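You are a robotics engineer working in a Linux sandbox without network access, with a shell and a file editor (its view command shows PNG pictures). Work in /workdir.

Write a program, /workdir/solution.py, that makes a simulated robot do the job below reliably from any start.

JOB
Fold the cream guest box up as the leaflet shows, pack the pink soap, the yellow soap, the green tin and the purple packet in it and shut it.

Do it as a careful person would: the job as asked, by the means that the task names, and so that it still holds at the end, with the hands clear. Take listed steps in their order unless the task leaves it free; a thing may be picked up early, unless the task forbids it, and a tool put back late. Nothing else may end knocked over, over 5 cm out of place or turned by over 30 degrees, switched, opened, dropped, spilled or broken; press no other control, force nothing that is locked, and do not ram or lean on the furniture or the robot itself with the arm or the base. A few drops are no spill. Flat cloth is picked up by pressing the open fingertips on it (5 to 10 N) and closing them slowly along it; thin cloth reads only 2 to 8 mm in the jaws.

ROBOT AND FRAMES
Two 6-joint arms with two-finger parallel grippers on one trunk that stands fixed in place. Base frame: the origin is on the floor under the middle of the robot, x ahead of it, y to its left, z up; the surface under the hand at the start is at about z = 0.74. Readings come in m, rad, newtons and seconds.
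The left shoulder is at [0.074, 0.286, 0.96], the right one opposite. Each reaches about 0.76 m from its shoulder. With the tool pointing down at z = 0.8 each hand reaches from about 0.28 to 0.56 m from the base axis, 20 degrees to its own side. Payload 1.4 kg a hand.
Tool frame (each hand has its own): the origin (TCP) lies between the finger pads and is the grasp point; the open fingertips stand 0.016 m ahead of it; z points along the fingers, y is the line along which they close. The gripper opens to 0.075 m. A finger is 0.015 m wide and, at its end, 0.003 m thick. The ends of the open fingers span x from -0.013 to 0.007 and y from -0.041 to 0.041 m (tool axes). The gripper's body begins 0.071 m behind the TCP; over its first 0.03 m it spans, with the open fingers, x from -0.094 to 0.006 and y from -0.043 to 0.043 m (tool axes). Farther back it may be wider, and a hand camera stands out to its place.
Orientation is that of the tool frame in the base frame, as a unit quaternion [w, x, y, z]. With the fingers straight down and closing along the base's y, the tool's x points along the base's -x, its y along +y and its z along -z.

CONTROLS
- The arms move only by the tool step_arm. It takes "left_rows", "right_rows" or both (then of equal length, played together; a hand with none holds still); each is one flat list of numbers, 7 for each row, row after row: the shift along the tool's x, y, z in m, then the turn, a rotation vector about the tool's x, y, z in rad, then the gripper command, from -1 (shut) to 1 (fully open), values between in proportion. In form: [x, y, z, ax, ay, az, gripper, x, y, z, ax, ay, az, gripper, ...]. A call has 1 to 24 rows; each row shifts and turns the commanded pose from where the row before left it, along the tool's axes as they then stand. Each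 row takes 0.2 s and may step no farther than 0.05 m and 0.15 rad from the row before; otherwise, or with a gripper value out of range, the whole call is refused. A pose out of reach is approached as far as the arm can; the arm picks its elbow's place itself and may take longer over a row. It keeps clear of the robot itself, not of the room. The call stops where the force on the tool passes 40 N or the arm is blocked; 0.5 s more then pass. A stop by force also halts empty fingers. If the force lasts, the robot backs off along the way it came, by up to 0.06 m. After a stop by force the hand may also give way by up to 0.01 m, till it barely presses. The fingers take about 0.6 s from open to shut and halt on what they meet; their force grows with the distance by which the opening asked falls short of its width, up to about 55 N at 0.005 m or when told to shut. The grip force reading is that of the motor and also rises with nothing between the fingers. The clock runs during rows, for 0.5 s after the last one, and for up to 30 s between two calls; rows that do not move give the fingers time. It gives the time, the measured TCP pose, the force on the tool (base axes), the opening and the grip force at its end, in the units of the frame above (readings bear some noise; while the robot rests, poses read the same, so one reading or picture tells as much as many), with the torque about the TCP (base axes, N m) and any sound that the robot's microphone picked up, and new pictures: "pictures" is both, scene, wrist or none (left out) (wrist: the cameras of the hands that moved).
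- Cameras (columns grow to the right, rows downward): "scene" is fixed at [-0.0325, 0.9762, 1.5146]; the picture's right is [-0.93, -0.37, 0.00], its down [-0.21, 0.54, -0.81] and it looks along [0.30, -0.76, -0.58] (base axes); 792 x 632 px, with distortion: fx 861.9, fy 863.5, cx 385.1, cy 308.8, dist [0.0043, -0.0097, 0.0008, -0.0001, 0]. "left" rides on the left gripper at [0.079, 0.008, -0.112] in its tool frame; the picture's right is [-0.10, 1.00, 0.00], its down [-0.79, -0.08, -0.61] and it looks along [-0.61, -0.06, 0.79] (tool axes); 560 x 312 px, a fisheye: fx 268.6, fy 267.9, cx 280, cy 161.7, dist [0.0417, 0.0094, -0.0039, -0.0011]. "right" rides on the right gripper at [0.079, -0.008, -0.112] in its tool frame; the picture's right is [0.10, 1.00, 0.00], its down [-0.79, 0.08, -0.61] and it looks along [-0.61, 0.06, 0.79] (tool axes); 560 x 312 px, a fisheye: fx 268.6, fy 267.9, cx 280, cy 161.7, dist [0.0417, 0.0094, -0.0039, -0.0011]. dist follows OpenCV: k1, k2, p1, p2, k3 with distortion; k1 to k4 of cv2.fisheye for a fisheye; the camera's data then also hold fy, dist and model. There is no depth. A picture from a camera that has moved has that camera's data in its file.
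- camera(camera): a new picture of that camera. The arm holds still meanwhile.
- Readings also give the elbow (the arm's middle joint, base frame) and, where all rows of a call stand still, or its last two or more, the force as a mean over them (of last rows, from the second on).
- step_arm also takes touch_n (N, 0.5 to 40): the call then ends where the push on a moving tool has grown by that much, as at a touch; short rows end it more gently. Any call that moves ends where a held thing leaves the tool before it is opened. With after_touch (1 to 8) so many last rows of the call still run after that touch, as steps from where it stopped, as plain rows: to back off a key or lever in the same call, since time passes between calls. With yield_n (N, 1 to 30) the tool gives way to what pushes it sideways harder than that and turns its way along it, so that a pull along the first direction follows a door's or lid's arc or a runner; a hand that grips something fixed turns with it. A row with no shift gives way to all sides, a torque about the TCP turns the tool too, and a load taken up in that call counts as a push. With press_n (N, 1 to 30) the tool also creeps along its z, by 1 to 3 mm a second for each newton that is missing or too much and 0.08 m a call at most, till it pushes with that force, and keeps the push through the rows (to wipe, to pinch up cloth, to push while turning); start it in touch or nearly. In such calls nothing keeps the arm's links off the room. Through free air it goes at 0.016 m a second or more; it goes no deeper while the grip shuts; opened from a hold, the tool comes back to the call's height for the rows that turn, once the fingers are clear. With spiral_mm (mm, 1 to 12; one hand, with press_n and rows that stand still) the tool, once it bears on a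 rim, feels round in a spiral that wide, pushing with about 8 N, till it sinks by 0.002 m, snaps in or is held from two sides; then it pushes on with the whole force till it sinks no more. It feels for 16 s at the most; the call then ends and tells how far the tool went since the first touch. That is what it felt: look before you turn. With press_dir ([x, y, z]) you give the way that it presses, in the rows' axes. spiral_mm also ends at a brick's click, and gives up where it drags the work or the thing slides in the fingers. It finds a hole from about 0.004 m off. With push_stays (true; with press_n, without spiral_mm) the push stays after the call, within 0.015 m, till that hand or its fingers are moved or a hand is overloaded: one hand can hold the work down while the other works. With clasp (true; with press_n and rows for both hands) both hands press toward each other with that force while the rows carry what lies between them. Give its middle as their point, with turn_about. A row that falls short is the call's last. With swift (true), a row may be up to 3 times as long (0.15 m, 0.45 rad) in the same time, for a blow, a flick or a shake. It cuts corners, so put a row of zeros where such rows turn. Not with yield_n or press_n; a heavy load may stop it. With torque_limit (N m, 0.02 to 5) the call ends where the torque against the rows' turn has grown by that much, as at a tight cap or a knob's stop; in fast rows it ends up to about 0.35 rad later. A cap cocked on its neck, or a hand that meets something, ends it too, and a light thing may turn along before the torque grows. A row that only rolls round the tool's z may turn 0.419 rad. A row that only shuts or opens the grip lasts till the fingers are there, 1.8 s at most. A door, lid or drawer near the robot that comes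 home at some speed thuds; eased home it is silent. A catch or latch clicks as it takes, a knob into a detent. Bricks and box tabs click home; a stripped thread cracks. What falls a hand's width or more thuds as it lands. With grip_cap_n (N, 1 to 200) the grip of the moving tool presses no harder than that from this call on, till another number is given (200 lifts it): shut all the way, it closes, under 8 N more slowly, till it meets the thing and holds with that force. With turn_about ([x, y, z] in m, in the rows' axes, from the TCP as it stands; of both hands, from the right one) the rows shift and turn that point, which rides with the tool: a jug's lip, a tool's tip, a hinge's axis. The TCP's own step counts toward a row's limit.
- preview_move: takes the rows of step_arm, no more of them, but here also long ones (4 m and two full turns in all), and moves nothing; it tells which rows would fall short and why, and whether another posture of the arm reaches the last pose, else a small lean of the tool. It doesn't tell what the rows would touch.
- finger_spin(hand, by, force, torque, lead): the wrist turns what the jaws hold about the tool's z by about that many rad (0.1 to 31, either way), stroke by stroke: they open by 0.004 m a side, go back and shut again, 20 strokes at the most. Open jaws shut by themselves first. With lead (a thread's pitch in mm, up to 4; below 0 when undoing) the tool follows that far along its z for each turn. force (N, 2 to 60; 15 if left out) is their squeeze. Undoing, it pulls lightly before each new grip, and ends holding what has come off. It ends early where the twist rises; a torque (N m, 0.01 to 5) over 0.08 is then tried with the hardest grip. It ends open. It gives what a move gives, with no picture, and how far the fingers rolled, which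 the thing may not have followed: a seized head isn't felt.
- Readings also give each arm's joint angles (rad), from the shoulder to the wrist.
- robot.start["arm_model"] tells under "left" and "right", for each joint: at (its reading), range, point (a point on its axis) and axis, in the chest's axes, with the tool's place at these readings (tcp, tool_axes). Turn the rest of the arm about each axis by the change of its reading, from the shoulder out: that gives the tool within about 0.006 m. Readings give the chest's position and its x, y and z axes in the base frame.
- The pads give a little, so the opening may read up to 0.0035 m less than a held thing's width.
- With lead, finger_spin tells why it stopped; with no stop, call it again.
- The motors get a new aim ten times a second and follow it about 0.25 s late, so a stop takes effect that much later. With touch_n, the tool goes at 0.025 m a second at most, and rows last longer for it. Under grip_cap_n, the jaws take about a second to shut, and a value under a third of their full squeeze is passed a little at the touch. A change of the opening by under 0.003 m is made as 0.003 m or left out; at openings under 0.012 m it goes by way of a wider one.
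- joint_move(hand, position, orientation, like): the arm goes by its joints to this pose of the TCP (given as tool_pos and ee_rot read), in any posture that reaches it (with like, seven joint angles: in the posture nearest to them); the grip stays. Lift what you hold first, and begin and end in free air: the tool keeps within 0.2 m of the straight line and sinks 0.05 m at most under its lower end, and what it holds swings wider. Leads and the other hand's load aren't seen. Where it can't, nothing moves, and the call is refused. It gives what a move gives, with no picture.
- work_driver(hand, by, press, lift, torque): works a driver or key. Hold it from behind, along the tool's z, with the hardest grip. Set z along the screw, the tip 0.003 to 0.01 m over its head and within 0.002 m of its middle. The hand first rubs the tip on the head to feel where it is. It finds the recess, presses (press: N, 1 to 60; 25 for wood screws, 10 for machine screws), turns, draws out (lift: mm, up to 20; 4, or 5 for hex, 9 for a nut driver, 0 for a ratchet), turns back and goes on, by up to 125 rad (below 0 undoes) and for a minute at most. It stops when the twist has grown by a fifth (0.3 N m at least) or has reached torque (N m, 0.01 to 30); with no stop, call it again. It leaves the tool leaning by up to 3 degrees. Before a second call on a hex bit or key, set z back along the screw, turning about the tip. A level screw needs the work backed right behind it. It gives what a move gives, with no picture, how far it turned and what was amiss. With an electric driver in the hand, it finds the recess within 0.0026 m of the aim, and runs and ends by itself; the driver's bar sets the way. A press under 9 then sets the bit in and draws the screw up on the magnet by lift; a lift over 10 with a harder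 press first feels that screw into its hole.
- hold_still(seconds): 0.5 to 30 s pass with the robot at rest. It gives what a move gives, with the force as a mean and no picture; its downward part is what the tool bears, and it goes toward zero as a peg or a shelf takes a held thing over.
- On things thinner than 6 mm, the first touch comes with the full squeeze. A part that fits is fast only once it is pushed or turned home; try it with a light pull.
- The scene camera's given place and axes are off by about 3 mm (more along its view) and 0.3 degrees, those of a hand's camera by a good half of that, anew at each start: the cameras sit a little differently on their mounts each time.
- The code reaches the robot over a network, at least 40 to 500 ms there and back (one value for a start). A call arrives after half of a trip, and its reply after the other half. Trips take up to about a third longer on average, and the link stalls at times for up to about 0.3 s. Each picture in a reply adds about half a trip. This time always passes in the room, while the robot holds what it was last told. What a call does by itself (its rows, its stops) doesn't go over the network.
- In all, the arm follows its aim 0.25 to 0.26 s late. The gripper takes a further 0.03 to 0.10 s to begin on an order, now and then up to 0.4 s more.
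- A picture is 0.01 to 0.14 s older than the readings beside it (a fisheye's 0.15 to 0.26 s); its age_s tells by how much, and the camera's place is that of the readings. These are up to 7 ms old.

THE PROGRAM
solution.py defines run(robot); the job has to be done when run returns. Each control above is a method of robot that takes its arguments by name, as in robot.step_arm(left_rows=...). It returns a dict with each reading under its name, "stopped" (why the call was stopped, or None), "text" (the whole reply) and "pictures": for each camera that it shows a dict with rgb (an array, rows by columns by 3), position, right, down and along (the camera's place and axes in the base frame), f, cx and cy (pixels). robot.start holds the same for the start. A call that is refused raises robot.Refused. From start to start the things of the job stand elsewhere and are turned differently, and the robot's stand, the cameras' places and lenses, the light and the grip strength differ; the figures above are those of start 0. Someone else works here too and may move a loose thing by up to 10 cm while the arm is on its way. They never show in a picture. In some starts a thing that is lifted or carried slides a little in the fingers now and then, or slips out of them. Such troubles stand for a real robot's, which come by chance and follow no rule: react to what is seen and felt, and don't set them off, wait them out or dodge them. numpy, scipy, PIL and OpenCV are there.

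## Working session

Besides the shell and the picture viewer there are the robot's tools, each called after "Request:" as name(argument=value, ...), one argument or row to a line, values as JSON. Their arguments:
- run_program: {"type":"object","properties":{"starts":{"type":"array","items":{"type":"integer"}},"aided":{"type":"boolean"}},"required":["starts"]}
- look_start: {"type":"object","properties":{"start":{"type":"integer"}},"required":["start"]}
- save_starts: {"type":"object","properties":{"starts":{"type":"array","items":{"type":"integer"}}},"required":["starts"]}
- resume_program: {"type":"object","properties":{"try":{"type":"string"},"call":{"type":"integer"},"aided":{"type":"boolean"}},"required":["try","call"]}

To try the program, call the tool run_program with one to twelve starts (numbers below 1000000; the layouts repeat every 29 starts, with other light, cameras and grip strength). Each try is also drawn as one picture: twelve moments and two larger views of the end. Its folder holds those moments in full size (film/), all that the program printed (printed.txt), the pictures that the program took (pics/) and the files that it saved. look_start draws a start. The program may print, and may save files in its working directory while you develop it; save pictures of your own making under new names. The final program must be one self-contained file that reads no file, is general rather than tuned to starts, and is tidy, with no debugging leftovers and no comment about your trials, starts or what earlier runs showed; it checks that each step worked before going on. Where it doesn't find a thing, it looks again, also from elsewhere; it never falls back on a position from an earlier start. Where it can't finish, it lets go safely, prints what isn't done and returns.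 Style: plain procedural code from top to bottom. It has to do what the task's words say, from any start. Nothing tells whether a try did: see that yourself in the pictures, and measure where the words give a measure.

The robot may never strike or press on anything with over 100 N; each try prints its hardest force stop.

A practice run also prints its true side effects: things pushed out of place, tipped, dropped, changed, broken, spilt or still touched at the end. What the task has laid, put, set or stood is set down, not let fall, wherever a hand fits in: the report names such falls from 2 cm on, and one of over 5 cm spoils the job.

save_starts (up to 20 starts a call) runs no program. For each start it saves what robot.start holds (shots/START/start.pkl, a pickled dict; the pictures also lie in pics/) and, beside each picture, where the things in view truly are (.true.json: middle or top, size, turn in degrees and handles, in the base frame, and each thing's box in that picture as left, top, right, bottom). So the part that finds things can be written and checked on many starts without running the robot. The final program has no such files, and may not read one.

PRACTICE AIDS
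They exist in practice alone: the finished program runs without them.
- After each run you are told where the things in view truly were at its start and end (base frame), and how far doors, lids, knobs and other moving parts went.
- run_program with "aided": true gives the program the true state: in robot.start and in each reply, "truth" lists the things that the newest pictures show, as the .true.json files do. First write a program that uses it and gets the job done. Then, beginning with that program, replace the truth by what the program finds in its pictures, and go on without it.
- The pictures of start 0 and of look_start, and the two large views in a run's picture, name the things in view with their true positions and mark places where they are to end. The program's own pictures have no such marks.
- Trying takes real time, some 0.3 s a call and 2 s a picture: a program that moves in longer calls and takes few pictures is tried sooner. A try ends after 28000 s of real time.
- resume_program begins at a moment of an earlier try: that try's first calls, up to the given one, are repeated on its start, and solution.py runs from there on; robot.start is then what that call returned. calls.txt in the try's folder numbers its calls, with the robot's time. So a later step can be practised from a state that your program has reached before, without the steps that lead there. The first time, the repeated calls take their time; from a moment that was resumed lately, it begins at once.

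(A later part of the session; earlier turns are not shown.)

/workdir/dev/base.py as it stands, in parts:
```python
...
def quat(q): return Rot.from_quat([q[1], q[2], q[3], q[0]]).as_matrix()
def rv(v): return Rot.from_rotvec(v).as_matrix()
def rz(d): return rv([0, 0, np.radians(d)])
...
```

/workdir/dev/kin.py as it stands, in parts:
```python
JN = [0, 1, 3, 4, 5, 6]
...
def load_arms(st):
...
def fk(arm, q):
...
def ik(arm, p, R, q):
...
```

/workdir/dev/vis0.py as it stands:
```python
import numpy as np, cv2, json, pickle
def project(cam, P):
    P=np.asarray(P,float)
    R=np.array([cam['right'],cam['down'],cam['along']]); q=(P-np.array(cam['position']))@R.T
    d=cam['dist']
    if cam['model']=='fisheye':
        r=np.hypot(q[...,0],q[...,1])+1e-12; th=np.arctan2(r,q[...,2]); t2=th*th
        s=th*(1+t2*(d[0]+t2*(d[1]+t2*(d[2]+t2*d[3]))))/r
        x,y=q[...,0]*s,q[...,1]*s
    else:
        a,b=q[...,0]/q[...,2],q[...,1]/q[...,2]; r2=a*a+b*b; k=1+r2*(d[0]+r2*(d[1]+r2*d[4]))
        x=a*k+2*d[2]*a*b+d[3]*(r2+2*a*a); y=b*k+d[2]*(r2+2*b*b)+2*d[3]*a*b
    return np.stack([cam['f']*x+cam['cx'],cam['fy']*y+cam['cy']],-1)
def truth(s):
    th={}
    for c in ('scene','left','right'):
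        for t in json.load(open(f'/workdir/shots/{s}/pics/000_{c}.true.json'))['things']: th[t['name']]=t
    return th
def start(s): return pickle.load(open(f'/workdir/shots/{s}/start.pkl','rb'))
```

Request:
run_program(
  starts=[0,6,26,7],
  aided=true,
)

```text
start 0: the program ran to its end; ended at 170 s after 84 calls; force stops 0; side effects: none; picture: runs/004_start0/film.png
truly, at the start (base frame, m): cream guest box middle [0.377, 0.099, 0.741], turned -10.0 degrees; pink soap middle [0.31, -0.202, 0.756], turned -114.0 degrees; cream guest box inside top [0.377, 0.101, 0.743], turned -10.0 degrees; yellow soap middle [0.277, -0.279, 0.756], turned -114.0 degrees; green tin middle [0.38, -0.232, 0.755], turned -114.0 degrees; purple packet middle [0.346, -0.309, 0.756], turned -114.0 degrees; cream guest box left front ear middle [0.257, 0.032, 0.741], turned to -0.0 degrees (shut 90.0, open 0.0); cream guest box left side middle [0.272, 0.118, 0.741], turned to 0.0 degrees (shut 90.0, open 0.0); cream guest box front wall middle [0.362, 0.014, 0.741], turned to -0.0 degrees (shut 90.0, open 0.0); cream guest box wall top middle [0.358, -0.008, 0.741], turned to -0.0 degrees (shut 90.0, open 0.0); cream guest box inner wall middle [0.354, -0.03, 0.741], turned to 0.0 degrees (shut 90.0, open 0.0); cherry wood tray middle [0.328, -0.256, 0.746], turned -114.0 degrees; cream guest box left back ear middle [0.287, 0.202, 0.741], turned to 0.0 degrees (shut 90.0, open 0.0); cream guest box back wall middle [0.392, 0.184, 0.741], turned to -0.0 degrees (shut 90.0, open 0.0); cream guest box right front ear middle [0.466, -0.005, 0.741], turned to -0.0 degrees (shut 90.0, open 0.0); cream guest box right side middle [0.481, 0.081, 0.741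], turned to 0.0 degrees (shut 90.0, open 0.0)
truly, at the end (base frame, m): cream guest box middle [0.377, 0.099, 0.741], turned -10.0 degrees; pink soap middle [0.31, -0.202, 0.756], turned -114.0 degrees; cream guest box inside top [0.377, 0.101, 0.743], turned -10.0 degrees; yellow soap middle [0.277, -0.279, 0.756], turned -114.0 degrees; green tin middle [0.38, -0.232, 0.755], turned -114.0 degrees; purple packet middle [0.346, -0.309, 0.756], turned -114.0 degrees; cream guest box front wall middle [0.362, 0.014, 0.741], turned to -0.0 degrees (shut 90.0, open 0.0); cream guest box wall top middle [0.358, -0.008, 0.741], turned to -0.0 degrees (shut 90.0, open 0.0); cream guest box inner wall middle [0.354, -0.03, 0.741], turned to 0.0 degrees (shut 90.0, open 0.0); cream guest box right front ear middle [0.466, -0.005, 0.741], turned to -0.0 degrees (shut 90.0, open 0.0); cream guest box left front ear middle [0.257, 0.032, 0.741], turned to -0.0 degrees (shut 90.0, open 0.0); cream guest box right side middle [0.481, 0.081, 0.741], turned to 0.0 degrees (shut 90.0, open 0.0); cream guest box left side middle [0.272, 0.118, 0.741], turned to 0.0 degrees (shut 90.0, open 0.0); cream guest box back wall middle [0.392, 0.184, 0.741], turned to -0.0 degrees (shut 90.0, open 0.0); cream guest box right back ear middle [0.496, 0.165, 0.741], turned to 0.0 degrees (shut 90.0, open 0.0); cream guest box left back ear middle [0.287, 0.202, 0.741], turned to 0.0 degrees (shut 90.0, open 0.0)
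truly, parts that move: cream guest box left front ear turns from 90 (shut) to 0 (open) degrees: -0 at the start, -0 to -0 on the way, -0 at the end; cream guest box left side turns from 90 (shut) to 0 (open) degrees: 0 at the start, 0 to 0 on the way, 0 at the end; cream guest box front wall turns from 90 (shut) to 0 (open) degrees: -0 at the start, -0 to -0 on the way, -0 at the end; cream guest box wall top turns from 90 (shut) to 0 (open) degrees: -0 at the start, -0 to -0 on the way, -0 at the end; cream guest box inner wall turns from 90 (shut) to 0 (open) degrees: 0 at the start, 0 to 0 on the way, 0 at the end; cream guest box left back ear turns from 90 (shut) to 0 (open) degrees: 0 at the start, 0 to 0 on the way, 0 at the end; cream guest box back wall turns from 90 (shut) to 0 (open) degrees: -0 at the start, -0 to -0 on the way, -0 at the end; cream guest box right front ear turns from 90 (shut) to 0 (open) degrees: -0 at the start, -0 to -0 on the way, -0 at the end
.6  0.8 -2.5] rot [ 0.6  0.1 -0.5] F [0.3, -0.1, -0.9] w 0.075 None
 left t 81.0 p [340.9 152.4 839.6] err [-0.1 -1.7 -0.4] rot [0.2 0.1 0.1] F [-0.5, -0.8, 0.1] w 0.075 None
 left t 84.8 p [397.5  84.6 851.8] err [-0.7  0.3  1. ] rot [-0.2 -0.2 -0.4] F [-1.1, 0.9, -0.4] w 0.075 None
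 right t 94.2 p [357.6  29.8 858.6] err [ 0.4 -3.1  0.1] rot [-0.  -0.1 -0.1] F [-0.6, -0.6, 0.1] w 0.075 None
 right t 97.4 p [361.3  42.  814.3] err [ 1.2 -0.1  0.1] rot [ 0.3  0.4 -0.3] F [0.6, -0.1, 0.6] w 0.075 None
 right t 102.8 p [339.4 104.9 804.6] err [ 0.  -0.6  0.5] rot [ 0.2  0.3 -0.1] F [0.0, -0.8, 1.3] w 0.075 None
 right t 108.1 p [368.2  34.6 814.7] err [-1.1 -1.3 -3. ] rot [-0.8  0.2  0.3] F [0.4, 0.8, -0.5] w 0.075 None
 right t 111.5 p [364.   91.9 925.7] err [-1.  -1.8  1. ] rot [-0.3  0.1  0.3] F [-0.8, -1.4, -0.6] w 0.075 None
 right t 114.6 p [329.1  33.5 927.7] err [ 1.6  0.5 -1.8] rot [-0.3  0.1 -0. ] F [0.6, 0.9, -0.5] w 0.075 None
 right t 118.0 p [420.   36.8 825.1] err [1.8 0.5 1.4] rot [-0.1 -0.5 -0.2] F [-0.7, 0.2, 0.6] w 0.075 None
 right t 121.8 p [344.9 103.2 876.7] err [1. 2. 3.] rot [ 0.7 -0.3  0.5] F [-1.2, 0.4, -0.1] w 0.075 None
 right t 125.5 p [301.6  75.6 806.6] err [-0.8 -1.1 -3.4] rot [-0.4  0.7 -0.2] F [0.8, 1.1, 0.8] w 0.075 None
 right t 129.2 p [330.9 -13.5 880.7] err [ 0.9  1.9 -0.3] rot [-0.1 -0.2  0.1] F [0.5, 0.8, -0.7] w 0.075 None
 right t 134.1 p [386.6  34.  829.6] err [0.6 0.4 1.2] rot [-0.3 -0.6  0.2] F [-0.2, -0.2, 1.0] w 0.075 None
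 right t 137.3 p [392.5  52.3 843.4] err [-0.6 -1.3  0.3] rot [-0.2  0.1 -0.3] F [-1.1, -1.4, -0.3] w 0.075 None
 right t 141.5 p [320.4  76.3 875.7] err [-0.2  1.2  0.6] rot [ 0.3  0.2 -0.2] F [-0.5, 0.2, -0.4] w 0.075 None
 right t 145.2 p [324.9  92.1 807.8] err [ 1.1 -2.8 -4. ] rot [-0.4  0.1 -0.5] F [1.1, 1.7, -1.3] w 0.075 None
 right t 148.3 p [338.1 103.7 799. ] err [0.9 1.  0.9] rot [ 0.6  0.1 -0.1] F [-0.1, -1.0, -0.4] w 0.075 None
 right t 153.4 p [359.2  69.8 873.7] err [-1.1 -0.7  0.1] rot [-0.7 -0.4  0.3] F [-0.5, -1.2, -0.6] w 0.075 None
 right t 157.3 p [385.3  79.2 829.7] err [-0.3  0.5  0.7] rot [-0.4  0.  -0. ] F [0.3, 0.8, 0.5] w 0.075 None
 right t 162.0 p [384.    7.6 823.8] err [-1.  -0.6 -3.9] rot [-0.8  0.   0.5] F [1.4, 1.1, -0.7] w 0.075 None
 right t 165.8 p [373.3  61.1 851.8] err [-0.4 -1.1  0.8] rot [-0.1  0.   0.3] F [-1.1, -1.4, -0.5] w 0.075 None
 right t 169.7 p [380.7  17.2 862.9] err [-0.4  1.1 -4.3] rot [-0.7  0.7 -0.2] F [2.5, 0.7, -0.3] w 0.075 None

start 6: the program ran to its end; ended at 141 s after 84 calls; force stops 0; side effects: none; picture: runs/004_start6/film.png
truly, at the start (base frame, m): cream guest box middle [0.41, 0.105, 0.741], turned 7.0 degrees; pink soap middle [0.299, -0.165, 0.756], turned -81.0 degrees; cream guest box inside top [0.409, 0.107, 0.743], turned 7.0 degrees; yellow soap middle [0.313, -0.248, 0.756], turned -81.0 degrees; green tin middle [0.374, -0.153, 0.755], turned -81.0 degrees; purple packet middle [0.388, -0.236, 0.756], turned -81.0 degrees; cream guest box left side middle [0.304, 0.093, 0.741], turned to 0.0 degrees (shut 90.0, open 0.0); cream guest box left front ear middle [0.315, 0.006, 0.741], turned to -0.0 degrees (shut 90.0, open 0.0); cream guest box left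 back ear middle [0.294, 0.178, 0.741], turned to 0.0 degrees (shut 90.0, open 0.0); cream guest box front wall middle [0.42, 0.02, 0.741], turned to -0.0 degrees (shut 90.0, open 0.0); cream guest box wall top middle [0.422, -0.003, 0.741], turned to -0.0 degrees (shut 90.0, open 0.0); cream guest box inner wall middle [0.425, -0.025, 0.741], turned to 0.0 degrees (shut 90.0, open 0.0); cream guest box back wall middle [0.399, 0.191, 0.741], turned to -0.0 degrees (shut 90.0, open 0.0); cherry wood tray middle [0.343, -0.2, 0.746], turned -81.0 degrees; cream guest box left lid wing middle [0.294, 0.262, 0.741], turned to 0.0 degrees (shut 90.0, open 0.0); cream guest box lid middle [0.39, 0.271, 0.741], turned to 0.0 degrees (shut 90.0, open 0.0)
truly, at the end (base frame, m): cream guest box middle [0.41, 0.105, 0.741], turned 7.0 degrees; pink soap middle [0.299, -0.165, 0.756], turned -81.0 degrees; cream guest box inside top [0.409, 0.107, 0.743], turned 7.0 degrees; yellow soap middle [0.313, -0.248, 0.756], turned -81.0 degrees; green tin middle [0.374, -0.153, 0.755], turned -81.0 degrees; purple packet middle [0.388, -0.236, 0.756], turned -81.0 degrees; cream guest box front wall middle [0.42, 0.02, 0.741], turned to -0.0 degrees (shut 90.0, open 0.0); cream guest box wall top middle [0.422, -0.003, 0.741], turned to -0.0 degrees (shut 90.0, open 0.0); cream guest box inner wall middle [0.425, -0.025, 0.741], turned to 0.0 degrees (shut 90.0, open 0.0); cream guest box right side middle [0.515, 0.118, 0.741], turned to 0.0 degrees (shut 90.0, open 0.0); cream guest box left side middle [0.304, 0.093, 0.741], turned to 0.0 degrees (shut 90.0, open 0.0); cream guest box back wall middle [0.399, 0.191, 0.741], turned to -0.0 degrees (shut 90.0, open 0.0); cream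 guest box right front ear middle [0.525, 0.031, 0.741], turned to -0.0 degrees (shut 90.0, open 0.0); cream guest box left front ear middle [0.315, 0.006, 0.741], turned to -0.0 degrees (shut 90.0, open 0.0); cream guest box right back ear middle [0.505, 0.203, 0.741], turned to 0.0 degrees (shut 90.0, open 0.0); cream guest box left back ear middle [0.294, 0.178, 0.741], turned to 0.0 degrees (shut 90.0, open 0.0)
truly, parts that move: cream guest box left side turns from 90 (shut) to 0 (open) degrees: 0 at the start, 0 to 0 on the way, 0 at the end; cream guest box left front ear turns from 90 (shut) to 0 (open) degrees: -0 at the start, -0 to -0 on the way, -0 at the end; cream guest box left back ear turns from 90 (shut) to 0 (open) degrees: 0 at the start, 0 to 0 on the way, 0 at the end; cream guest box front wall turns from 90 (shut) to 0 (open) degrees: -0 at the start, -0 to -0 on the way, -0 at the end; cream guest box wall top turns from 90 (shut) to 0 (open) degrees: -0 at the start, -0 to -0 on the way, -0 at the end; cream guest box inner wall turns from 90 (shut) to 0 (open) degrees: 0 at the start, 0 to 0 on the way, 0 at the end; cream guest box back wall turns from 90 (shut) to 0 (open) degrees: -0 at the start, -0 to -0 on the way, -0 at the end; cream guest box left lid wing turns from 90 (shut) to 0 (open) degrees: 0 at the start, 0 to 0 on the way, 0 at the end
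0.6] rot [-0.   0.2  0.2] F [0.0, -1.2, 0.6] w 0.0749 None
 left t 66.1 p [431.   91.1 854.5] err [0.7 1.  3.7] rot [-0.2 -0.3 -0.5] F [-0.7, 1.4, -1.0] w 0.0749 None
 left t 69.0 p [346.7 105.  857.9] err [ 0.2  0.8 -0.6] rot [-0.3  0.3  0.1] F [0.5, -0.8, 0.6] w 0.0749 None
 right t 77.6 p [389.2  48.8 818.5] err [-2.1 -0.6  4.3] rot [0.1 0.  0.3] F [-0.3, -0.6, -0.1] w 0.0749 None
 right t 82.2 p [372.7 114.3 806.6] err [0.3 0.9 2.5] rot [0.2 0.2 0.1] F [-0.8, 0.7, -0.3] w 0.0749 None
 right t 86.8 p [400.   40.9 814.3] err [-0.9 -1.  -3.4] rot [-0.6  0.2  0.4] F [0.6, 0.3, -0.2] w 0.0749 None
 right t 89.3 p [399.  101.8 927.5] err [1.9 0.9 2.8] rot [ 0.2 -0.1  0.1] F [-1.5, -0.5, -0.3] w 0.0749 None
 right t 91.6 p [360.3  40.7 927.6] err [ 1.4  0.8 -1.9] rot [-0.5  0.2  0.2] F [0.8, 1.4, -0.2] w 0.0749 None
 right t 95.8 p [335.5  83.7 810. ] err [-0.1 -1.  -0. ] rot [-0.   0.2 -0.1] F [0.2, -0.1, 0.9] w 0.0749 None
 right t 98.6 p [359.4  -7.6 880.9] err [ 0.6  0.3 -0.1] rot [-0.3 -0.  -0. ] F [-0.5, -0.2, -0.8] w 0.0749 None
 right t 102.7 p [414.3  41.  830.3] err [-1.9  0.7  1.9] rot [-0.3 -0.3  0.4] F [-2.0, -0.2, 0.2] w 0.0749 None
 right t 105.1 p [423.9  60.  846.3] err [-0.5 -0.2  3.2] rot [ 0.5 -0.1  0. ] F [-2.5, -1.5, 1.0] w 0.0749 None
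 right t 108.4 p [351.9  81.3 870.9] err [-1.2 -1.5 -4.2] rot [-0.3  0.4 -0.1] F [0.8, -0.1, -0.5] w 0.0749 None
 right t 111.3 p [357.1  99.1 809.3] err [ 0.7 -3.2 -2.5] rot [-0.4 -0.  -0.3] F [0.9, 1.4, -0.8] w 0.0749 None
 right t 113.5 p [370.3 111.  801.5] err [0.8 0.1 3.4] rot [0.4 0.3 0. ] F [0.1, -0.6, 0.7] w 0.0749 None
 right t 117.2 p [417.6  84.8 832.1] err [0.8 0.3 3.1] rot [ 0.1 -0.9  0.4] F [-0.2, -1.5, 0.7] w 0.0749 None
 right t 121.2 p [414.   13.7 824.5] err [-0.7 -0.8 -3.2] rot [-0.5  0.2  0.4] F [1.6, -0.2, -0.6] w 0.0749 None
 right t 124.0 p [405.9  66.1 852.6] err [ 1.2 -1.4  1.6] rot [ 0.3 -0.4  0.3] F [-1.8, -1.1, 0.3] w 0.0749 None
 right t 127.1 p [409.7  22.7 864. ] err [ 0.1  0.2 -3.2] rot [-0.9  0.3  0.1] F [1.4, 0.8, 0.7] w 0.0749 None
 right t 131.1 p [342.6  73.9 860.3] err [ 0.  -0.9 -1.7] rot [-0.4  0.5  0.3] F [0.8, 1.0, -0.2] w 0.0749 None
 right t 134.9 p [409.3  83.  824.8] err [-1.3  0.   1.6] rot [-0.3 -0.1  0.5] F [-1.1, -0.2, 0.6] w 0.0749 None
 right t 138.1 p [365.9 109.5 831.4] err [-1.   0.2  2.7] rot [0.3 0.2 0. ] F [0.1, 0.3, -0.4] w 0.0749 None
 right t 141.2 p [416.7  78.6 831.6] err [ 0.8 -0.4  2.7] rot [-0.3 -0.6  0.2] F [-1.0, -1.2, 0.4] w 0.0749 None

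start 26: the program ran to its end; ended at 148 s after 84 calls; force stops 0; side effects: none; picture: runs/004_start26/film.png
truly, at the start (base frame, m): cream guest box middle [0.461, 0.06, 0.741], turned 4.0 degrees; pink soap middle [0.365, -0.309, 0.756], turned 40.0 degrees; cream guest box inside top [0.46, 0.061, 0.743], turned 4.0 degrees; yellow soap middle [0.429, -0.255, 0.756], turned 40.0 degrees; green tin middle [0.316, -0.251, 0.755], turned 40.0 degrees; purple packet middle [0.38, -0.197, 0.756], turned 40.0 degrees; cream guest box left side middle [0.355, 0.053, 0.741], turned to 0.0 degrees (shut 90.0, open 0.0); cream guest box left front ear middle [0.361, -0.035, 0.741], turned to -0.0 degrees (shut 90.0, open 0.0); cream guest box left back ear middle [0.349, 0.138, 0.741], turned to 0.0 degrees (shut 90.0, open 0.0); cherry wood tray middle [0.372, -0.253, 0.746], turned 40.0 degrees; cream guest box left lid wing middle [0.353, 0.223, 0.741], turned to 0.0 degrees (shut 90.0, open 0.0); cream guest box front wall middle [0.466, -0.026, 0.741], turned to -0.0 degrees (shut 90.0, open 0.0); cream guest box back wall middle [0.455, 0.146, 0.741], turned to -0.0 degrees (shut 90.0, open 0.0); cream guest box wall top middle [0.468, -0.049, 0.741], turned to -0.0 degrees (shut 90.0, open 0.0); cream guest box inner wall middle [0.469, -0.072, 0.741], turned to 0.0 degrees (shut 90.0, open 0.0); cream guest box lid middle [0.45, 0.227, 0.741], turned to 0.0 degrees (shut 90.0, open 0.0)
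truly, at the end (base frame, m): cream guest box middle [0.461, 0.06, 0.741], turned 4.0 degrees; pink soap middle [0.365, -0.309, 0.756], turned 40.0 degrees; cream guest box inside top [0.46, 0.061, 0.743], turned 4.0 degrees; yellow soap middle [0.429, -0.255, 0.756], turned 40.0 degrees; green tin middle [0.316, -0.251, 0.755], turned 40.0 degrees; purple packet middle [0.38, -0.197, 0.756], turned 40.0 degrees; cream guest box front wall middle [0.466, -0.026, 0.741], turned to -0.0 degrees (shut 90.0, open 0.0); cream guest box wall top middle [0.468, -0.049, 0.741], turned to -0.0 degrees (shut 90.0, open 0.0); cream guest box inner wall middle [0.469, -0.072, 0.741], turned to 0.0 degrees (shut 90.0, open 0.0); cream guest box right side middle [0.567, 0.067, 0.741], turned to 0.0 degrees (shut 90.0, open 0.0); cream guest box left side middle [0.355, 0.053, 0.741], turned to 0.0 degrees (shut 90.0, open 0.0); cream guest box back wall middle [0.455, 0.146, 0.741], turned to -0.0 degrees (shut 90.0, open 0.0); cream guest box right front ear middle [0.572, -0.021, 0.741], turned to -0.0 degrees (shut 90.0, open 0.0); cream guest box left front ear middle [0.361, -0.035, 0.741], turned to -0.0 degrees (shut 90.0, open 0.0); cream guest box right back ear middle [0.561, 0.152, 0.741], turned to 0.0 degrees (shut 90.0, open 0.0); cream guest box left back ear middle [0.349, 0.138, 0.741], turned to 0.0 degrees (shut 90.0, open 0.0)
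truly, parts that move: cream guest box left side turns from 90 (shut) to 0 (open) degrees: 0 at the start, 0 to 0 on the way, 0 at the end; cream guest box left front ear turns from 90 (shut) to 0 (open) degrees: -0 at the start, -0 to -0 on the way, -0 at the end; cream guest box left back ear turns from 90 (shut) to 0 (open) degrees: 0 at the start, 0 to 0 on the way, 0 at the end; cream guest box left lid wing turns from 90 (shut) to 0 (open) degrees: 0 at the start, 0 to 0 on the way, 0 at the end; cream guest box front wall turns from 90 (shut) to 0 (open) degrees: -0 at the start, -0 to -0 on the way, -0 at the end; cream guest box back wall turns from 90 (shut) to 0 (open) degrees: -0 at the start, -0 to -0 on the way, -0 at the end; cream guest box wall top turns from 90 (shut) to 0 (open) degrees: -0 at the start, -0 to -0 on the way, -0 at the end; cream guest box inner wall turns from 90 (shut) to 0 (open) degrees: 0 at the start, 0 to 0 on the way, 0 at the end
0.3 -0.3 -0.5] F [-2.0, 2.0, 0.1] w 0.0751 None
 left t 69.5 p [397.4  61.8 857.1] err [-0.3  0.7 -1.4] rot [-0.1  0.3  0.2] F [1.0, -0.5, -0.4] w 0.0751 None
 left t 73.9 p [436.5  54.2 843.8] err [-0.1  0.4  1.7] rot [-0.3 -0.5 -0.6] F [-1.9, 0.2, -1.4] w 0.0751 None
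 right t 81.6 p [437.3   7.1 812.6] err [ 0.  -1.7 -1.6] rot [-0.1  0.1 -0. ] F [-0.2, -1.2, 0.5] w 0.0751 None
 right t 86.2 p [424.1  74.  804.4] err [ 0.1 -0.3  0.3] rot [ 0.2  0.3 -0.2] F [-1.6, -1.3, 0.9] w 0.0751 None
 right t 90.8 p [446.7  -3.1 813.4] err [-0.9 -0.6 -4.3] rot [-0.8  0.3  0.3] F [1.2, 1.3, -0.6] w 0.0751 None
 right t 93.6 p [445.6  56.7 920.9] err [-0.1 -3.4 -3.8] rot [-0.4  0.4  0.1] F [-2.1, -1.2, -1.4] w 0.0751 None
 right t 96.0 p [406.8  -0.1 927.4] err [ 1.6  1.9 -2.1] rot [-0.2 -0.1  0.2] F [3.5, 1.4, 1.5] w 0.0751 None
 right t 100.3 p [388.3  44.7 805.5] err [ 0.7 -0.9 -4.5] rot [-0.3  0.4 -0.4] F [0.6, 1.0, -0.1] w 0.0751 None
 right t 103.4 p [396.3 -45.3 879.7] err [-1.2  2.1 -1.3] rot [-0.4 -0.2 -0.2] F [0.5, 1.3, -0.5] w 0.0751 None
 right t 107.6 p [459.2  -0.8 830.7] err [0.1 1.  2.3] rot [-0.2 -0.5  0.3] F [0.2, 0.4, 0.6] w 0.0751 None
 right t 110.1 p [471.1  18.2 844.5] err [0.5 0.8 1.4] rot [-0.1 -0.  -0.3] F [-1.8, -0.7, -0.8] w 0.0751 None
 right t 113.7 p [402.3  43.1 869.1] err [-0.7  0.2 -6. ] rot [-0.6  0.5 -0.3] F [1.0, 2.1, 0.4] w 0.0751 None
 right t 116.8 p [406.5  59.9 807.3] err [ 0.  -1.8 -4.5] rot [-0.6  0.3 -0.4] F [0.6, 0.8, 0.2] w 0.0751 None
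 right t 119.2 p [419.9  74.1 800.1] err [1.  1.2 2. ] rot [ 0.5  0.1 -0.3] F [-0.5, -0.2, -0.7] w 0.0751 None
 right t 123.0 p [462.5  40.2 830.3] err [0.1 0.7 1.3] rot [-0.2 -0.5  0.3] F [-0.7, 0.1, 0.2] w 0.0751 None
 right t 127.0 p [454.7 -27.9 823.4] err [-1.1  0.6 -4.3] rot [-0.9  0.2  0.4] F [2.8, 0.0, -0.8] w 0.0751 None
 right t 130.0 p [449.6  21.9 853. ] err [0.5 0.9 2. ] rot [-0.3 -0.2  0.2] F [-1.5, -1.3, 0.2] w 0.0751 None
 right t 133.2 p [446.6 -19.6 863.4] err [-0.1  0.3 -3.8] rot [-0.8  0.5 -0.1] F [1.2, 0.0, -1.0] w 0.0751 None
 right t 137.3 p [388.   36.1 857.8] err [-0.7 -1.1 -4.2] rot [-0.7  0.8 -0.2] F [1.0, 1.8, -0.8] w 0.0751 None
 right t 141.2 p [456.9  38.8 824. ] err [-0.3 -0.2  0.8] rot [-0.5 -0.   0.4] F [-1.0, -1.1, 0.0] w 0.0751 None
 right t 144.5 p [418.3  70.3 830.8] err [-0.5  0.2  2.1] rot [ 0.2 -0.   0.1] F [-0.7, -1.5, -0.2] w 0.0751 None
 right t 147.7 p [461.1  32.8 830.3] err [ 0.8 -0.9  1.4] rot [-0.5 -0.4  0.4] F [-2.0, -1.2, -0.3] w 0.0751 None

start 7: the program ran to its end; ended at 148 s after 84 calls; force stops 0; side effects: none; picture: runs/004_start7/film.png
truly, at the start (base frame, m): cream guest box middle [0.403, 0.089, 0.741], turned 25.0 degrees; pink soap middle [0.398, -0.178, 0.756], turned -123.0 degrees; cream guest box inside top [0.403, 0.091, 0.743], turned 25.0 degrees; yellow soap middle [0.352, -0.249, 0.756], turned -123.0 degrees; green tin middle [0.462, -0.219, 0.755], turned -123.0 degrees; purple packet middle [0.416, -0.29, 0.756], turned -123.0 degrees; cream guest box left side middle [0.307, 0.045, 0.741], turned to 0.0 degrees (shut 90.0, open 0.0); cream guest box left back ear middle [0.272, 0.123, 0.741], turned to 0.0 degrees (shut 90.0, open 0.0); cherry wood tray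 middle [0.407, -0.234, 0.746], turned -123.0 degrees; cream guest box back wall middle [0.368, 0.168, 0.741], turned to -0.0 degrees (shut 90.0, open 0.0); cream guest box left front ear middle [0.344, -0.034, 0.741], turned to -0.0 degrees (shut 90.0, open 0.0); cream guest box front wall middle [0.439, 0.011, 0.741], turned to -0.0 degrees (shut 90.0, open 0.0); cream guest box wall top middle [0.449, -0.01, 0.741], turned to -0.0 degrees (shut 90.0, open 0.0); cream guest box left lid wing middle [0.245, 0.203, 0.741], turned to 0.0 degrees (shut 90.0, open 0.0); cream guest box inner wall middle [0.458, -0.03, 0.741], turned to 0.0 degrees (shut 90.0, open 0.0); cream guest box lid middle [0.334, 0.241, 0.741], turned to 0.0 degrees (shut 90.0, open 0.0)
truly, at the end (base frame, m): cream guest box middle [0.403, 0.089, 0.741], turned 25.0 degrees; pink soap middle [0.398, -0.178, 0.756], turned -123.0 degrees; cream guest box inside top [0.403, 0.091, 0.743], turned 25.0 degrees; yellow soap middle [0.352, -0.249, 0.756], turned -123.0 degrees; green tin middle [0.462, -0.219, 0.755], turned -123.0 degrees; purple packet middle [0.416, -0.29, 0.756], turned -123.0 degrees; cream guest box left side middle [0.307, 0.045, 0.741], turned to 0.0 degrees (shut 90.0, open 0.0); cream guest box left front ear middle [0.344, -0.034, 0.741], turned to -0.0 degrees (shut 90.0, open 0.0); cream guest box left back ear middle [0.272, 0.123, 0.741], turned to 0.0 degrees (shut 90.0, open 0.0); cream guest box front wall middle [0.439, 0.011, 0.741], turned to -0.0 degrees (shut 90.0, open 0.0); cream guest box back wall middle [0.368, 0.168, 0.741], turned to -0.0 degrees (shut 90.0, open 0.0); cream guest box wall top middle [0.449, -0.01, 0.741], turned to -0.0 degrees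 (shut 90.0, open 0.0); cream guest box inner wall middle [0.458, -0.03, 0.741], turned to 0.0 degrees (shut 90.0, open 0.0); cream guest box left lid wing middle [0.245, 0.203, 0.741], turned to 0.0 degrees (shut 90.0, open 0.0); cream guest box right side middle [0.5, 0.133, 0.741], turned to 0.0 degrees (shut 90.0, open 0.0); cream guest box lid middle [0.334, 0.241, 0.741], turned to 0.0 degrees (shut 90.0, open 0.0)
truly, parts that move: cream guest box left side turns from 90 (shut) to 0 (open) degrees: 0 at the start, 0 to 0 on the way, 0 at the end; cream guest box left back ear turns from 90 (shut) to 0 (open) degrees: 0 at the start, 0 to 0 on the way, 0 at the end; cream guest box back wall turns from 90 (shut) to 0 (open) degrees: -0 at the start, -0 to -0 on the way, -0 at the end; cream guest box left front ear turns from 90 (shut) to 0 (open) degrees: -0 at the start, -0 to -0 on the way, -0 at the end; cream guest box front wall turns from 90 (shut) to 0 (open) degrees: -0 at the start, -0 to -0 on the way, -0 at the end; cream guest box wall top turns from 90 (shut) to 0 (open) degrees: -0 at the start, -0 to -0 on the way, -0 at the end; cream guest box left lid wing turns from 90 (shut) to 0 (open) degrees: 0 at the start, 0 to 0 on the way, 0 at the end; cream guest box inner wall turns from 90 (shut) to 0 (open) degrees: 0 at the start, 0 to 0 on the way, 0 at the end
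err [-0.8  0.8 -0.1] rot [-0.1 -0.2  0.1] F [1.2, 0.0, -0.7] w 0.075 None
 left t 70.1 p [424.   75.5 852.2] err [0.  1.2 1.4] rot [-0.1 -0.5 -0.5] F [-1.1, 0.0, 0.7] w 0.075 None
 left t 73.2 p [340.   91.6 856.4] err [ 0.2  0.8 -2.1] rot [-0.4  0.6  0.3] F [0.7, -0.7, -1.2] w 0.075 None
 right t 82.2 p [383.   30.2 813.5] err [-0.9 -3.5 -0.7] rot [-0.  -0.   0.3] F [-0.5, -1.1, 0.0] w 0.075 None
 right t 86.9 p [365.7  98.4 805.7] err [0.3 0.5 1.6] rot [ 0.3  0.3 -0. ] F [-0.4, -1.1, 0.2] w 0.075 None
 right t 91.5 p [392.   26.5 813.4] err [-1.6  0.5 -4.3] rot [-0.6  0.3  0.5] F [0.7, 1.2, -0.5] w 0.075 None
 right t 94.4 p [391.5  84.1 924.7] err [ 1.6 -1.2  0. ] rot [0.2 0.2 0.3] F [-0.5, -1.1, -0.9] w 0.075 None
 right t 96.8 p [350.5  25.2 926.3] err [-1.   1.1 -3.2] rot [-0.5  0.3 -0.2] F [1.1, 1.4, -0.2] w 0.075 None
 right t 100.2 p [369.3  94.1 875.1] err [-0.3 -0.2  1.4] rot [ 0.3  0.3 -0.4] F [-0.5, -0.6, 0.9] w 0.075 None
 right t 103.3 p [328.8  67.8 805.8] err [ 0.2 -1.3 -4.2] rot [-0.4  0.5 -0.3] F [0.2, 0.5, -0.6] w 0.075 None
 right t 106.4 p [351.  -21.3 879.3] err [ 0.2  2.2 -1.7] rot [-0.4 -0.1 -0.2] F [0.1, 1.2, -0.3] w 0.075 None
 right t 110.7 p [407.3  24.  829. ] err [-1.3 -0.5  0.6] rot [-0.4  0.1  0.1] F [-0.9, -1.1, 0.5] w 0.075 None
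 right t 113.2 p [417.4  44.  844.6] err [ 0.3 -0.3  1.5] rot [-0.   0.1 -0.1] F [-1.0, -0.7, 0.2] w 0.075 None
 right t 116.8 p [345.8  67.9 874.5] err [-0.2  0.7 -0.6] rot [-0.   0.4 -0.4] F [1.8, 0.4, 0.6] w 0.075 None
 right t 120.0 p [349.6  83.9 810.2] err [ 0.3 -2.7 -1.6] rot [-0.6 -0.1 -0.3] F [1.0, 0.5, -0.5] w 0.075 None
 right t 122.4 p [362.9  95.8 800.5] err [0.6 0.3 2.4] rot [ 0.5  0.2 -0.2] F [0.1, 0.1, 1.0] w 0.075 None
 right t 126.9 p [385.3  62.4 875.1] err [-0.2  0.4  1.5] rot [-0.3 -0.3  0.6] F [-2.1, -0.9, -0.6] w 0.075 None
 right t 130.1 p [409.8  70.5 830.6] err [0.4 2.  1.6] rot [-0.1 -0.2 -0.2] F [1.0, 0.5, 0.5] w 0.075 None
 right t 134.2 p [406.2  -1.2 824.4] err [-0.7  0.1 -3.3] rot [-1.   0.2  0.5] F [1.5, 0.3, -0.2] w 0.075 None
 right t 137.3 p [398.2  50.4 853. ] err [ 1.1 -1.   2. ] rot [ 0.1 -0.4  0.2] F [-1.3, 0.1, 0.1] w 0.075 None
 right t 140.7 p [401.1   6.5 863.1] err [-0.4 -0.1 -4.1] rot [-1.   0.7 -0.1] F [0.9, 0.2, 0.6] w 0.075 None
 right t 144.9 p [414.2  31.1 897.5] err [ 0.3 -0.4 -2.2] rot [-0.6  0.6 -0.1] F [-0.6, -0.7, -0.2] w 0.075 None
 right t 148.0 p [335.4  58.  859.3] err [ 0.2 -1.3 -2.7] rot [-0.7  0.4  0.3] F [0.4, 1.5, -0.5] w 0.075 None
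```

```bash
cd /workdir; ls runs runs/*start6
```

```text
runs:
003_start0
004_start0
004_start26
004_start6
004_start7

runs/004_start6:
cal.pkl
calls.txt
film
film.png
pics
printed.txt
solution.py
```

```bash
cd /workdir; cat > dev/fitcal.py <<'E'
import sys; sys.path.insert(0,'/workdir/dev')
from vis0 import *
exec(open('/workdir/dev/base.py').read()); exec(open('/workdir/dev/kin.py').read())
from scipy.ndimage import map_coordinates
HALF=[(0,-151),(30.5,-151),(32,-154),(64,-154),(65.5,-151),(81,-151),(84.5,-112.4),(84.5,-107),(88,-107),(89.5,-107),(89.5,-115),(114,-115),(124,-96),(124,-64.5),(126,-64.5),(126,64.5),(124,64.5),(124,90),(114.5,109),(89.5,109),(83.3,109),(83.3,112),(94,116),(102,124),(113.3,144),(113.3,210.5),(83.3,222),(83.3,229.5),(76.5,229.5),(66.5,259),(0,259)]
POLY=np.array(HALF+[(-x,y) for x,y in HALF[-2:0:-1]])/1e3
def samples(POLY,step=0.004):
    P=[];N=[];I=[]
    for i in range(len(POLY)):
        a,b=POLY[i],POLY[(i+1)%len(POLY)]; L=np.linalg.norm(b-a)
        if L<0.009: continue
        t=(b-a)/L
        for s in np.linspace(0.003,L-0.003,max(2,int(L/step))):
            P.append(a+t*s);N.append([t[1],-t[0]]);I.append(i)
    return np.array(P),np.array(N),np.array(I)
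PS,NS,IS=samples(POLY)
def moved(cam,x):
    R=rv(x[3:]); c=dict(cam); c['position']=cam['position']+x[:3]
    for k in ('right','down','along'): c[k]=R@cam[k]
    return c
def fit(cam,c,yaw,dbg=None):
    Rb=rz(yaw); P=np.c_[PS,0*PS[:,0]]@Rb.T+[c[0],c[1],0.7427]; N=np.c_[NS,0*PS[:,0]]@Rb.T
    g=cv2.GaussianBlur(cam['rgb'][...,:2].astype(np.float32).mean(2),(0,0),0.6)
    dark=cv2.dilate(cv2.morphologyEx((g<55).astype(np.uint8),cv2.MORPH_OPEN,np.ones((5,5))),np.ones((9,9)))
    gb=cv2.GaussianBlur(g,(0,0),1.5)
    def px(c_):
        u=project(c_,P); n=project(c_,P+N*0.001)-u; t=project(c_,P+np.cross([0,0,1],N)*0.001)-u
        m=np.c_[t[:,1],-t[:,0]]; m/=np.linalg.norm(m,axis=1)[:,None]; sc=(m*n).sum(1); m*=np.sign(sc)[:,None]; return u,m,abs(sc)
    at=lambda im,u:map_coordinates(im,[u[...,1],u[...,0]],order=1,mode='nearest')
    best=(-1,0)
    for a in np.radians(np.arange(-6,7,2)):
        c1=moved(cam,np.r_[0,0,0,cam['along']*a]); u,m,_=px(c1); u=u[::3];m=m[::3]
        d=np.stack(np.meshgrid(np.arange(-36,37,2),np.arange(-36,37,2)),-1).reshape(-1,1,2)
        sc=(np.clip(at(gb,u+d-3*m)-at(gb,u+d+3*m),-10,20)*(at(dark,u+d)==0)).sum(1); i=sc.argmax()
        if sc[i]>best[0]: best=(sc[i],moved(c1,np.r_[0,0,0,(-c1['down']*d[i,0,0]+c1['right']*d[i,0,1])/cam['f']]))
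    c1=best[1]
    for rad in (10,8,6,4,3,2.5,2.5):
        u,m,scale=px(c1); s=np.arange(-rad-1,rad+1.01,0.25)
        pr=at(g,u[:,None]+s[None,:,None]*m[:,None]); gr=pr[:,:-6]-pr[:,6:]; gr=cv2.GaussianBlur(gr,(9,1),1.5); k=gr.argmax(1); off=s[3:-3][k]
        ok=(gr.max(1)>6)&(k>0)&(k<gr.shape[1]-1)&(at(dark,u)==0)&(u[:,0]>4)&(u[:,0]<555)&(u[:,1]>4)&(u[:,1]<307)
        J=np.stack([((project(moved(c1,e*1e-5),P)-u)*m).sum(1)/1e-5 for e in np.eye(6)],1); x=np.zeros(6)
        for _ in range(8):
            r=off-J@x; w=ok/(1+(r/(rad*0.2))**2); H=J.T@(J*w[:,None]); x=np.linalg.solve(H+np.diag([1e4]*3+[100]*3),J.T@(w*off))
        c1=moved(c1,x)
    if dbg is not None:
        im=cv2.resize(cam['rgb'][...,::-1],None,fx=2,fy=2)
        for p in project(cam,P): cv2.circle(im,tuple((p*2+.5).astype(int)),1,(255,0,0),-1)
        for p,o in zip(project(c1,P),w): cv2.circle(im,tuple((p*2+.5).astype(int)),1,(0,255,0) if o>.3 else (0,0,255),-1)
        dbg.append(im)
    facing=((c1['position']-P)*N).sum(1)>0
    return c1,(w>0.3).sum(),np.median(abs(r[ok])),H,(r/scale,w>0.1,facing)
if __name__=='__main__':
    out=[];dbg=[];RES=[]
    for s in (0,6,26,7):
        st,data=pickle.load(open(f'runs/004_start{s}/cal.pkl','rb')); arms=load_arms(st)
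        b=[t for t in st['truth'] if t['name']=='cream guest box'][0]
        for i,(h,cmd,r) in enumerate(data):
            cam=r['pictures'][h]; c1,n,res,H,rr=fit(cam,b['centre'],b['yaw'],dbg if i==3 else None); RES.append(rr)
            A=np.array([cam[k] for k in ('right','down','along')]).T;B=np.array([c1[k] for k in ('right','down','along')]).T
            D=B@np.linalg.inv(A); p=np.array(r[h+'_tool_pos']);R=quat(r[h+'_ee_rot']); pt=c1['position']+D@(p-cam['position'])
            q=np.array(r[h+'_joint angles'])[JN]; pf,Rf,_,_=fk(arms[h],q); qt,_=ik(arms[h],pt,D@R,q)
            if s==0 and i%2==0: print(s,h,n,round(res,2),'dp',np.round((pt-p)*1e3,1),'dr',np.round(np.degrees(Rot.from_matrix(D).as_rotvec()),1),'fk',np.round(np.linalg.norm(pf-p)*1e3,1),'dq',np.round(np.degrees(qt-q),1))
            out.append(dict(s=s,h=h,n=n,res=res,p=p,R=R,pt=pt,Rt=D@R,q=q,cmd=cmd,arm=arms[h],H=H,cp=cam['position'],cpt=c1['position'],F=r[h+'_wrist_force'],T=r[h+'_ft_torque'],c=b['centre']))
    pickle.dump(out,open('v/cal.pkl','wb'))
    cv2.imwrite('v/a.jpg',cv2.resize(np.vstack([np.hstack(dbg[:2]),np.hstack(dbg[2:])]),None,fx=.7,fy=.7))
    r=np.array([x[0] for x in RES]);w=np.array([x[1] for x in RES]);f=np.array([x[2] for x in RES])
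    for i in np.unique(IS):
        if i<len(HALF)-1:
            m=(IS==i)|(IS==len(POLY)-1-i); print(HALF[i],HALF[i+1],[round(float(np.median(r[:,m][(w&ff)[:,m]])),2) for ff in (f,~f)])
E
python3 dev/fitcal.py 2>&1 | grep -v Warn
```

```text
  return _methods._mean(a, axis=axis, dtype=dtype,
  ret = ret.dtype.type(ret / rcount)
0 left 116 0.01 dp [-5.8 -5.9  2. ] dr [-2.5 -2.6  2.6] fk 0.3 dq [ 1.3 -0.7  0.7 -1.1  1.   4.3]
0 left 135 0.01 dp [-6.4 -5.6  4.2] dr [-2.7 -2.2  2.5] fk 0.3 dq [ 1.7 -1.5  1.2 -1.2  1.6  4.3]
0 left 174 0.01 dp [-1.1  0.7  3.4] dr [ 0.  -1.8  2.5] fk 0.3 dq [-0.2 -3.   2.9 -2.9  0.4  2.6]
0 left 158 0.16 dp [-2.8  1.8  4.6] dr [-0.2 -1.1  2. ] fk 0.2 dq [-0.6 -2.8  2.9 -2.6  0.   1.9]
0 left 152 0.02 dp [-1.7 -6.8  1.2] dr [-1.8 -3.3  2.7] fk 0.7 dq [ 1.  -1.9  2.4 -2.5  0.8  4.1]
0 left 152 0.02 dp [-1.3 -1.8  3.7] dr [-0.1 -2.1  3. ] fk 0.3 dq [ 0.4 -2.9  2.9 -3.3  1.   3.6]
0 left 145 0.01 dp [ 0.7 -4.8  1.3] dr [ 0.1 -2.7  2.6] fk 0.6 dq [ 0.6 -2.2  2.9 -3.7  0.7  3.5]
0 left 197 0.01 dp [-3.5 -6.1  4. ] dr [-2.1 -2.6  2.6] fk 0.2 dq [ 1.4 -2.   1.9 -1.6  1.2  4.3]
0 left 134 0.02 dp [-4.6 -4.9  4.2] dr [-2.3 -2.5  2.7] fk 0.3 dq [ 1.1 -1.7  1.7 -1.9  1.2  3.9]
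0 left 140 0.01 dp [-5.3 -3.1  8.3] dr [-2.1 -1.9  2.4] fk 0.5 dq [ 1.6 -2.9  1.8 -1.2  1.3  3.8]
0 right 162 0.02 dp [-5.8  5.6  3.6] dr [ 1.8 -5.6  1. ] fk 0.4 dq [ 1.7 -3.7  5.9 -7.8  1.9  0.1]
0 right 151 0.03 dp [-9.7 10.6  0.2] dr [ 2.4 -2.6  1.1] fk 0.5 dq [ 2.  -0.8  2.8 -5.1  1.7  0.2]
0 right 172 0.0 dp [-5.9 11.2 -0.9] dr [ 2.4 -4.7  1.2] fk 0.4 dq [ 2.  -4.8  8.9 -9.2  1.9  0.5]
0 right 173 0.02 dp [  0.7  17.2 -14.7] dr [ 2.3 -4.1  2.9] fk 0.4 dq [  1.8  -4.1  10.7 -10.8   0.4  -1.2]
0 right 152 0.01 dp [-10.1  11.9  -2.2] dr [ 2.5 -2.4  1.2] fk 0.3 dq [ 2.2 -0.4  2.1 -4.5  1.6  0.9]
0 right 197 0.02 dp [-5.6  6.6  5. ] dr [ 1.8 -5.5  1.2] fk 0.3 dq [ 1.7 -3.6  6.  -7.8  1.9 -0.4]
0 right 168 0.04 dp [-8.9 15.7 -3.8] dr [ 2.8 -2.6  1.4] fk 0.3 dq [ 2.2 -1.4  3.6 -5.6  1.2  0.8]
0 right 148 0.23 dp [-12.3   8.2   6.5] dr [ 2.4 -2.9  1. ] fk 0.3 dq [ 2.3 -0.6  2.5 -5.2  2.4 -0.1]
0 right 163 0.03 dp [-4.9 11.6  0.5] dr [ 2.5 -4.6  1.4] fk 0.3 dq [ 1.9 -3.4  6.7 -8.2  1.6 -0.2]
0 right 148 0.01 dp [-5.7  5.6 -1.4] dr [ 2.1 -5.5  1. ] fk 0.9 dq [ 1.3 -4.4  8.  -9.5  1.5  0.3]
(0, -151) (30.5, -151) [-0.0, 0.0]
(32, -154) (64, -154) [-0.0, 0.0]
(65.5, -151) (81, -151) [0.0, -0.0]
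(81, -151) (84.5, -112.4) [0.0, -0.01]
(89.5, -115) (114, -115) [0.01, 0.02]
(114, -115) (124, -96) [-0.22, -0.02]
(124, -96) (124, -64.5) [0.0, 0.0]
(126, -64.5) (126, 64.5) [0.0, -0.0]
(124, 64.5) (124, 90) [0.01, -0.0]
(124, 90) (114.5, 109) [-0.28, -0.39]
(114.5, 109) (89.5, 109) [0.0, 0.03]
(83.3, 112) (94, 116) [0.73, 0.7]
(94, 116) (102, 124) [-0.27, -0.3]
(102, 124) (113.3, 144) [-0.31, -0.32]
(113.3, 144) (113.3, 210.5) [0.01, 0.01]
(113.3, 210.5) (83.3, 222) [nan, -0.56]
(76.5, 229.5) (66.5, 259) [0.01, -0.0]
(66.5, 259) (0, 259) [nan, 0.02]
```

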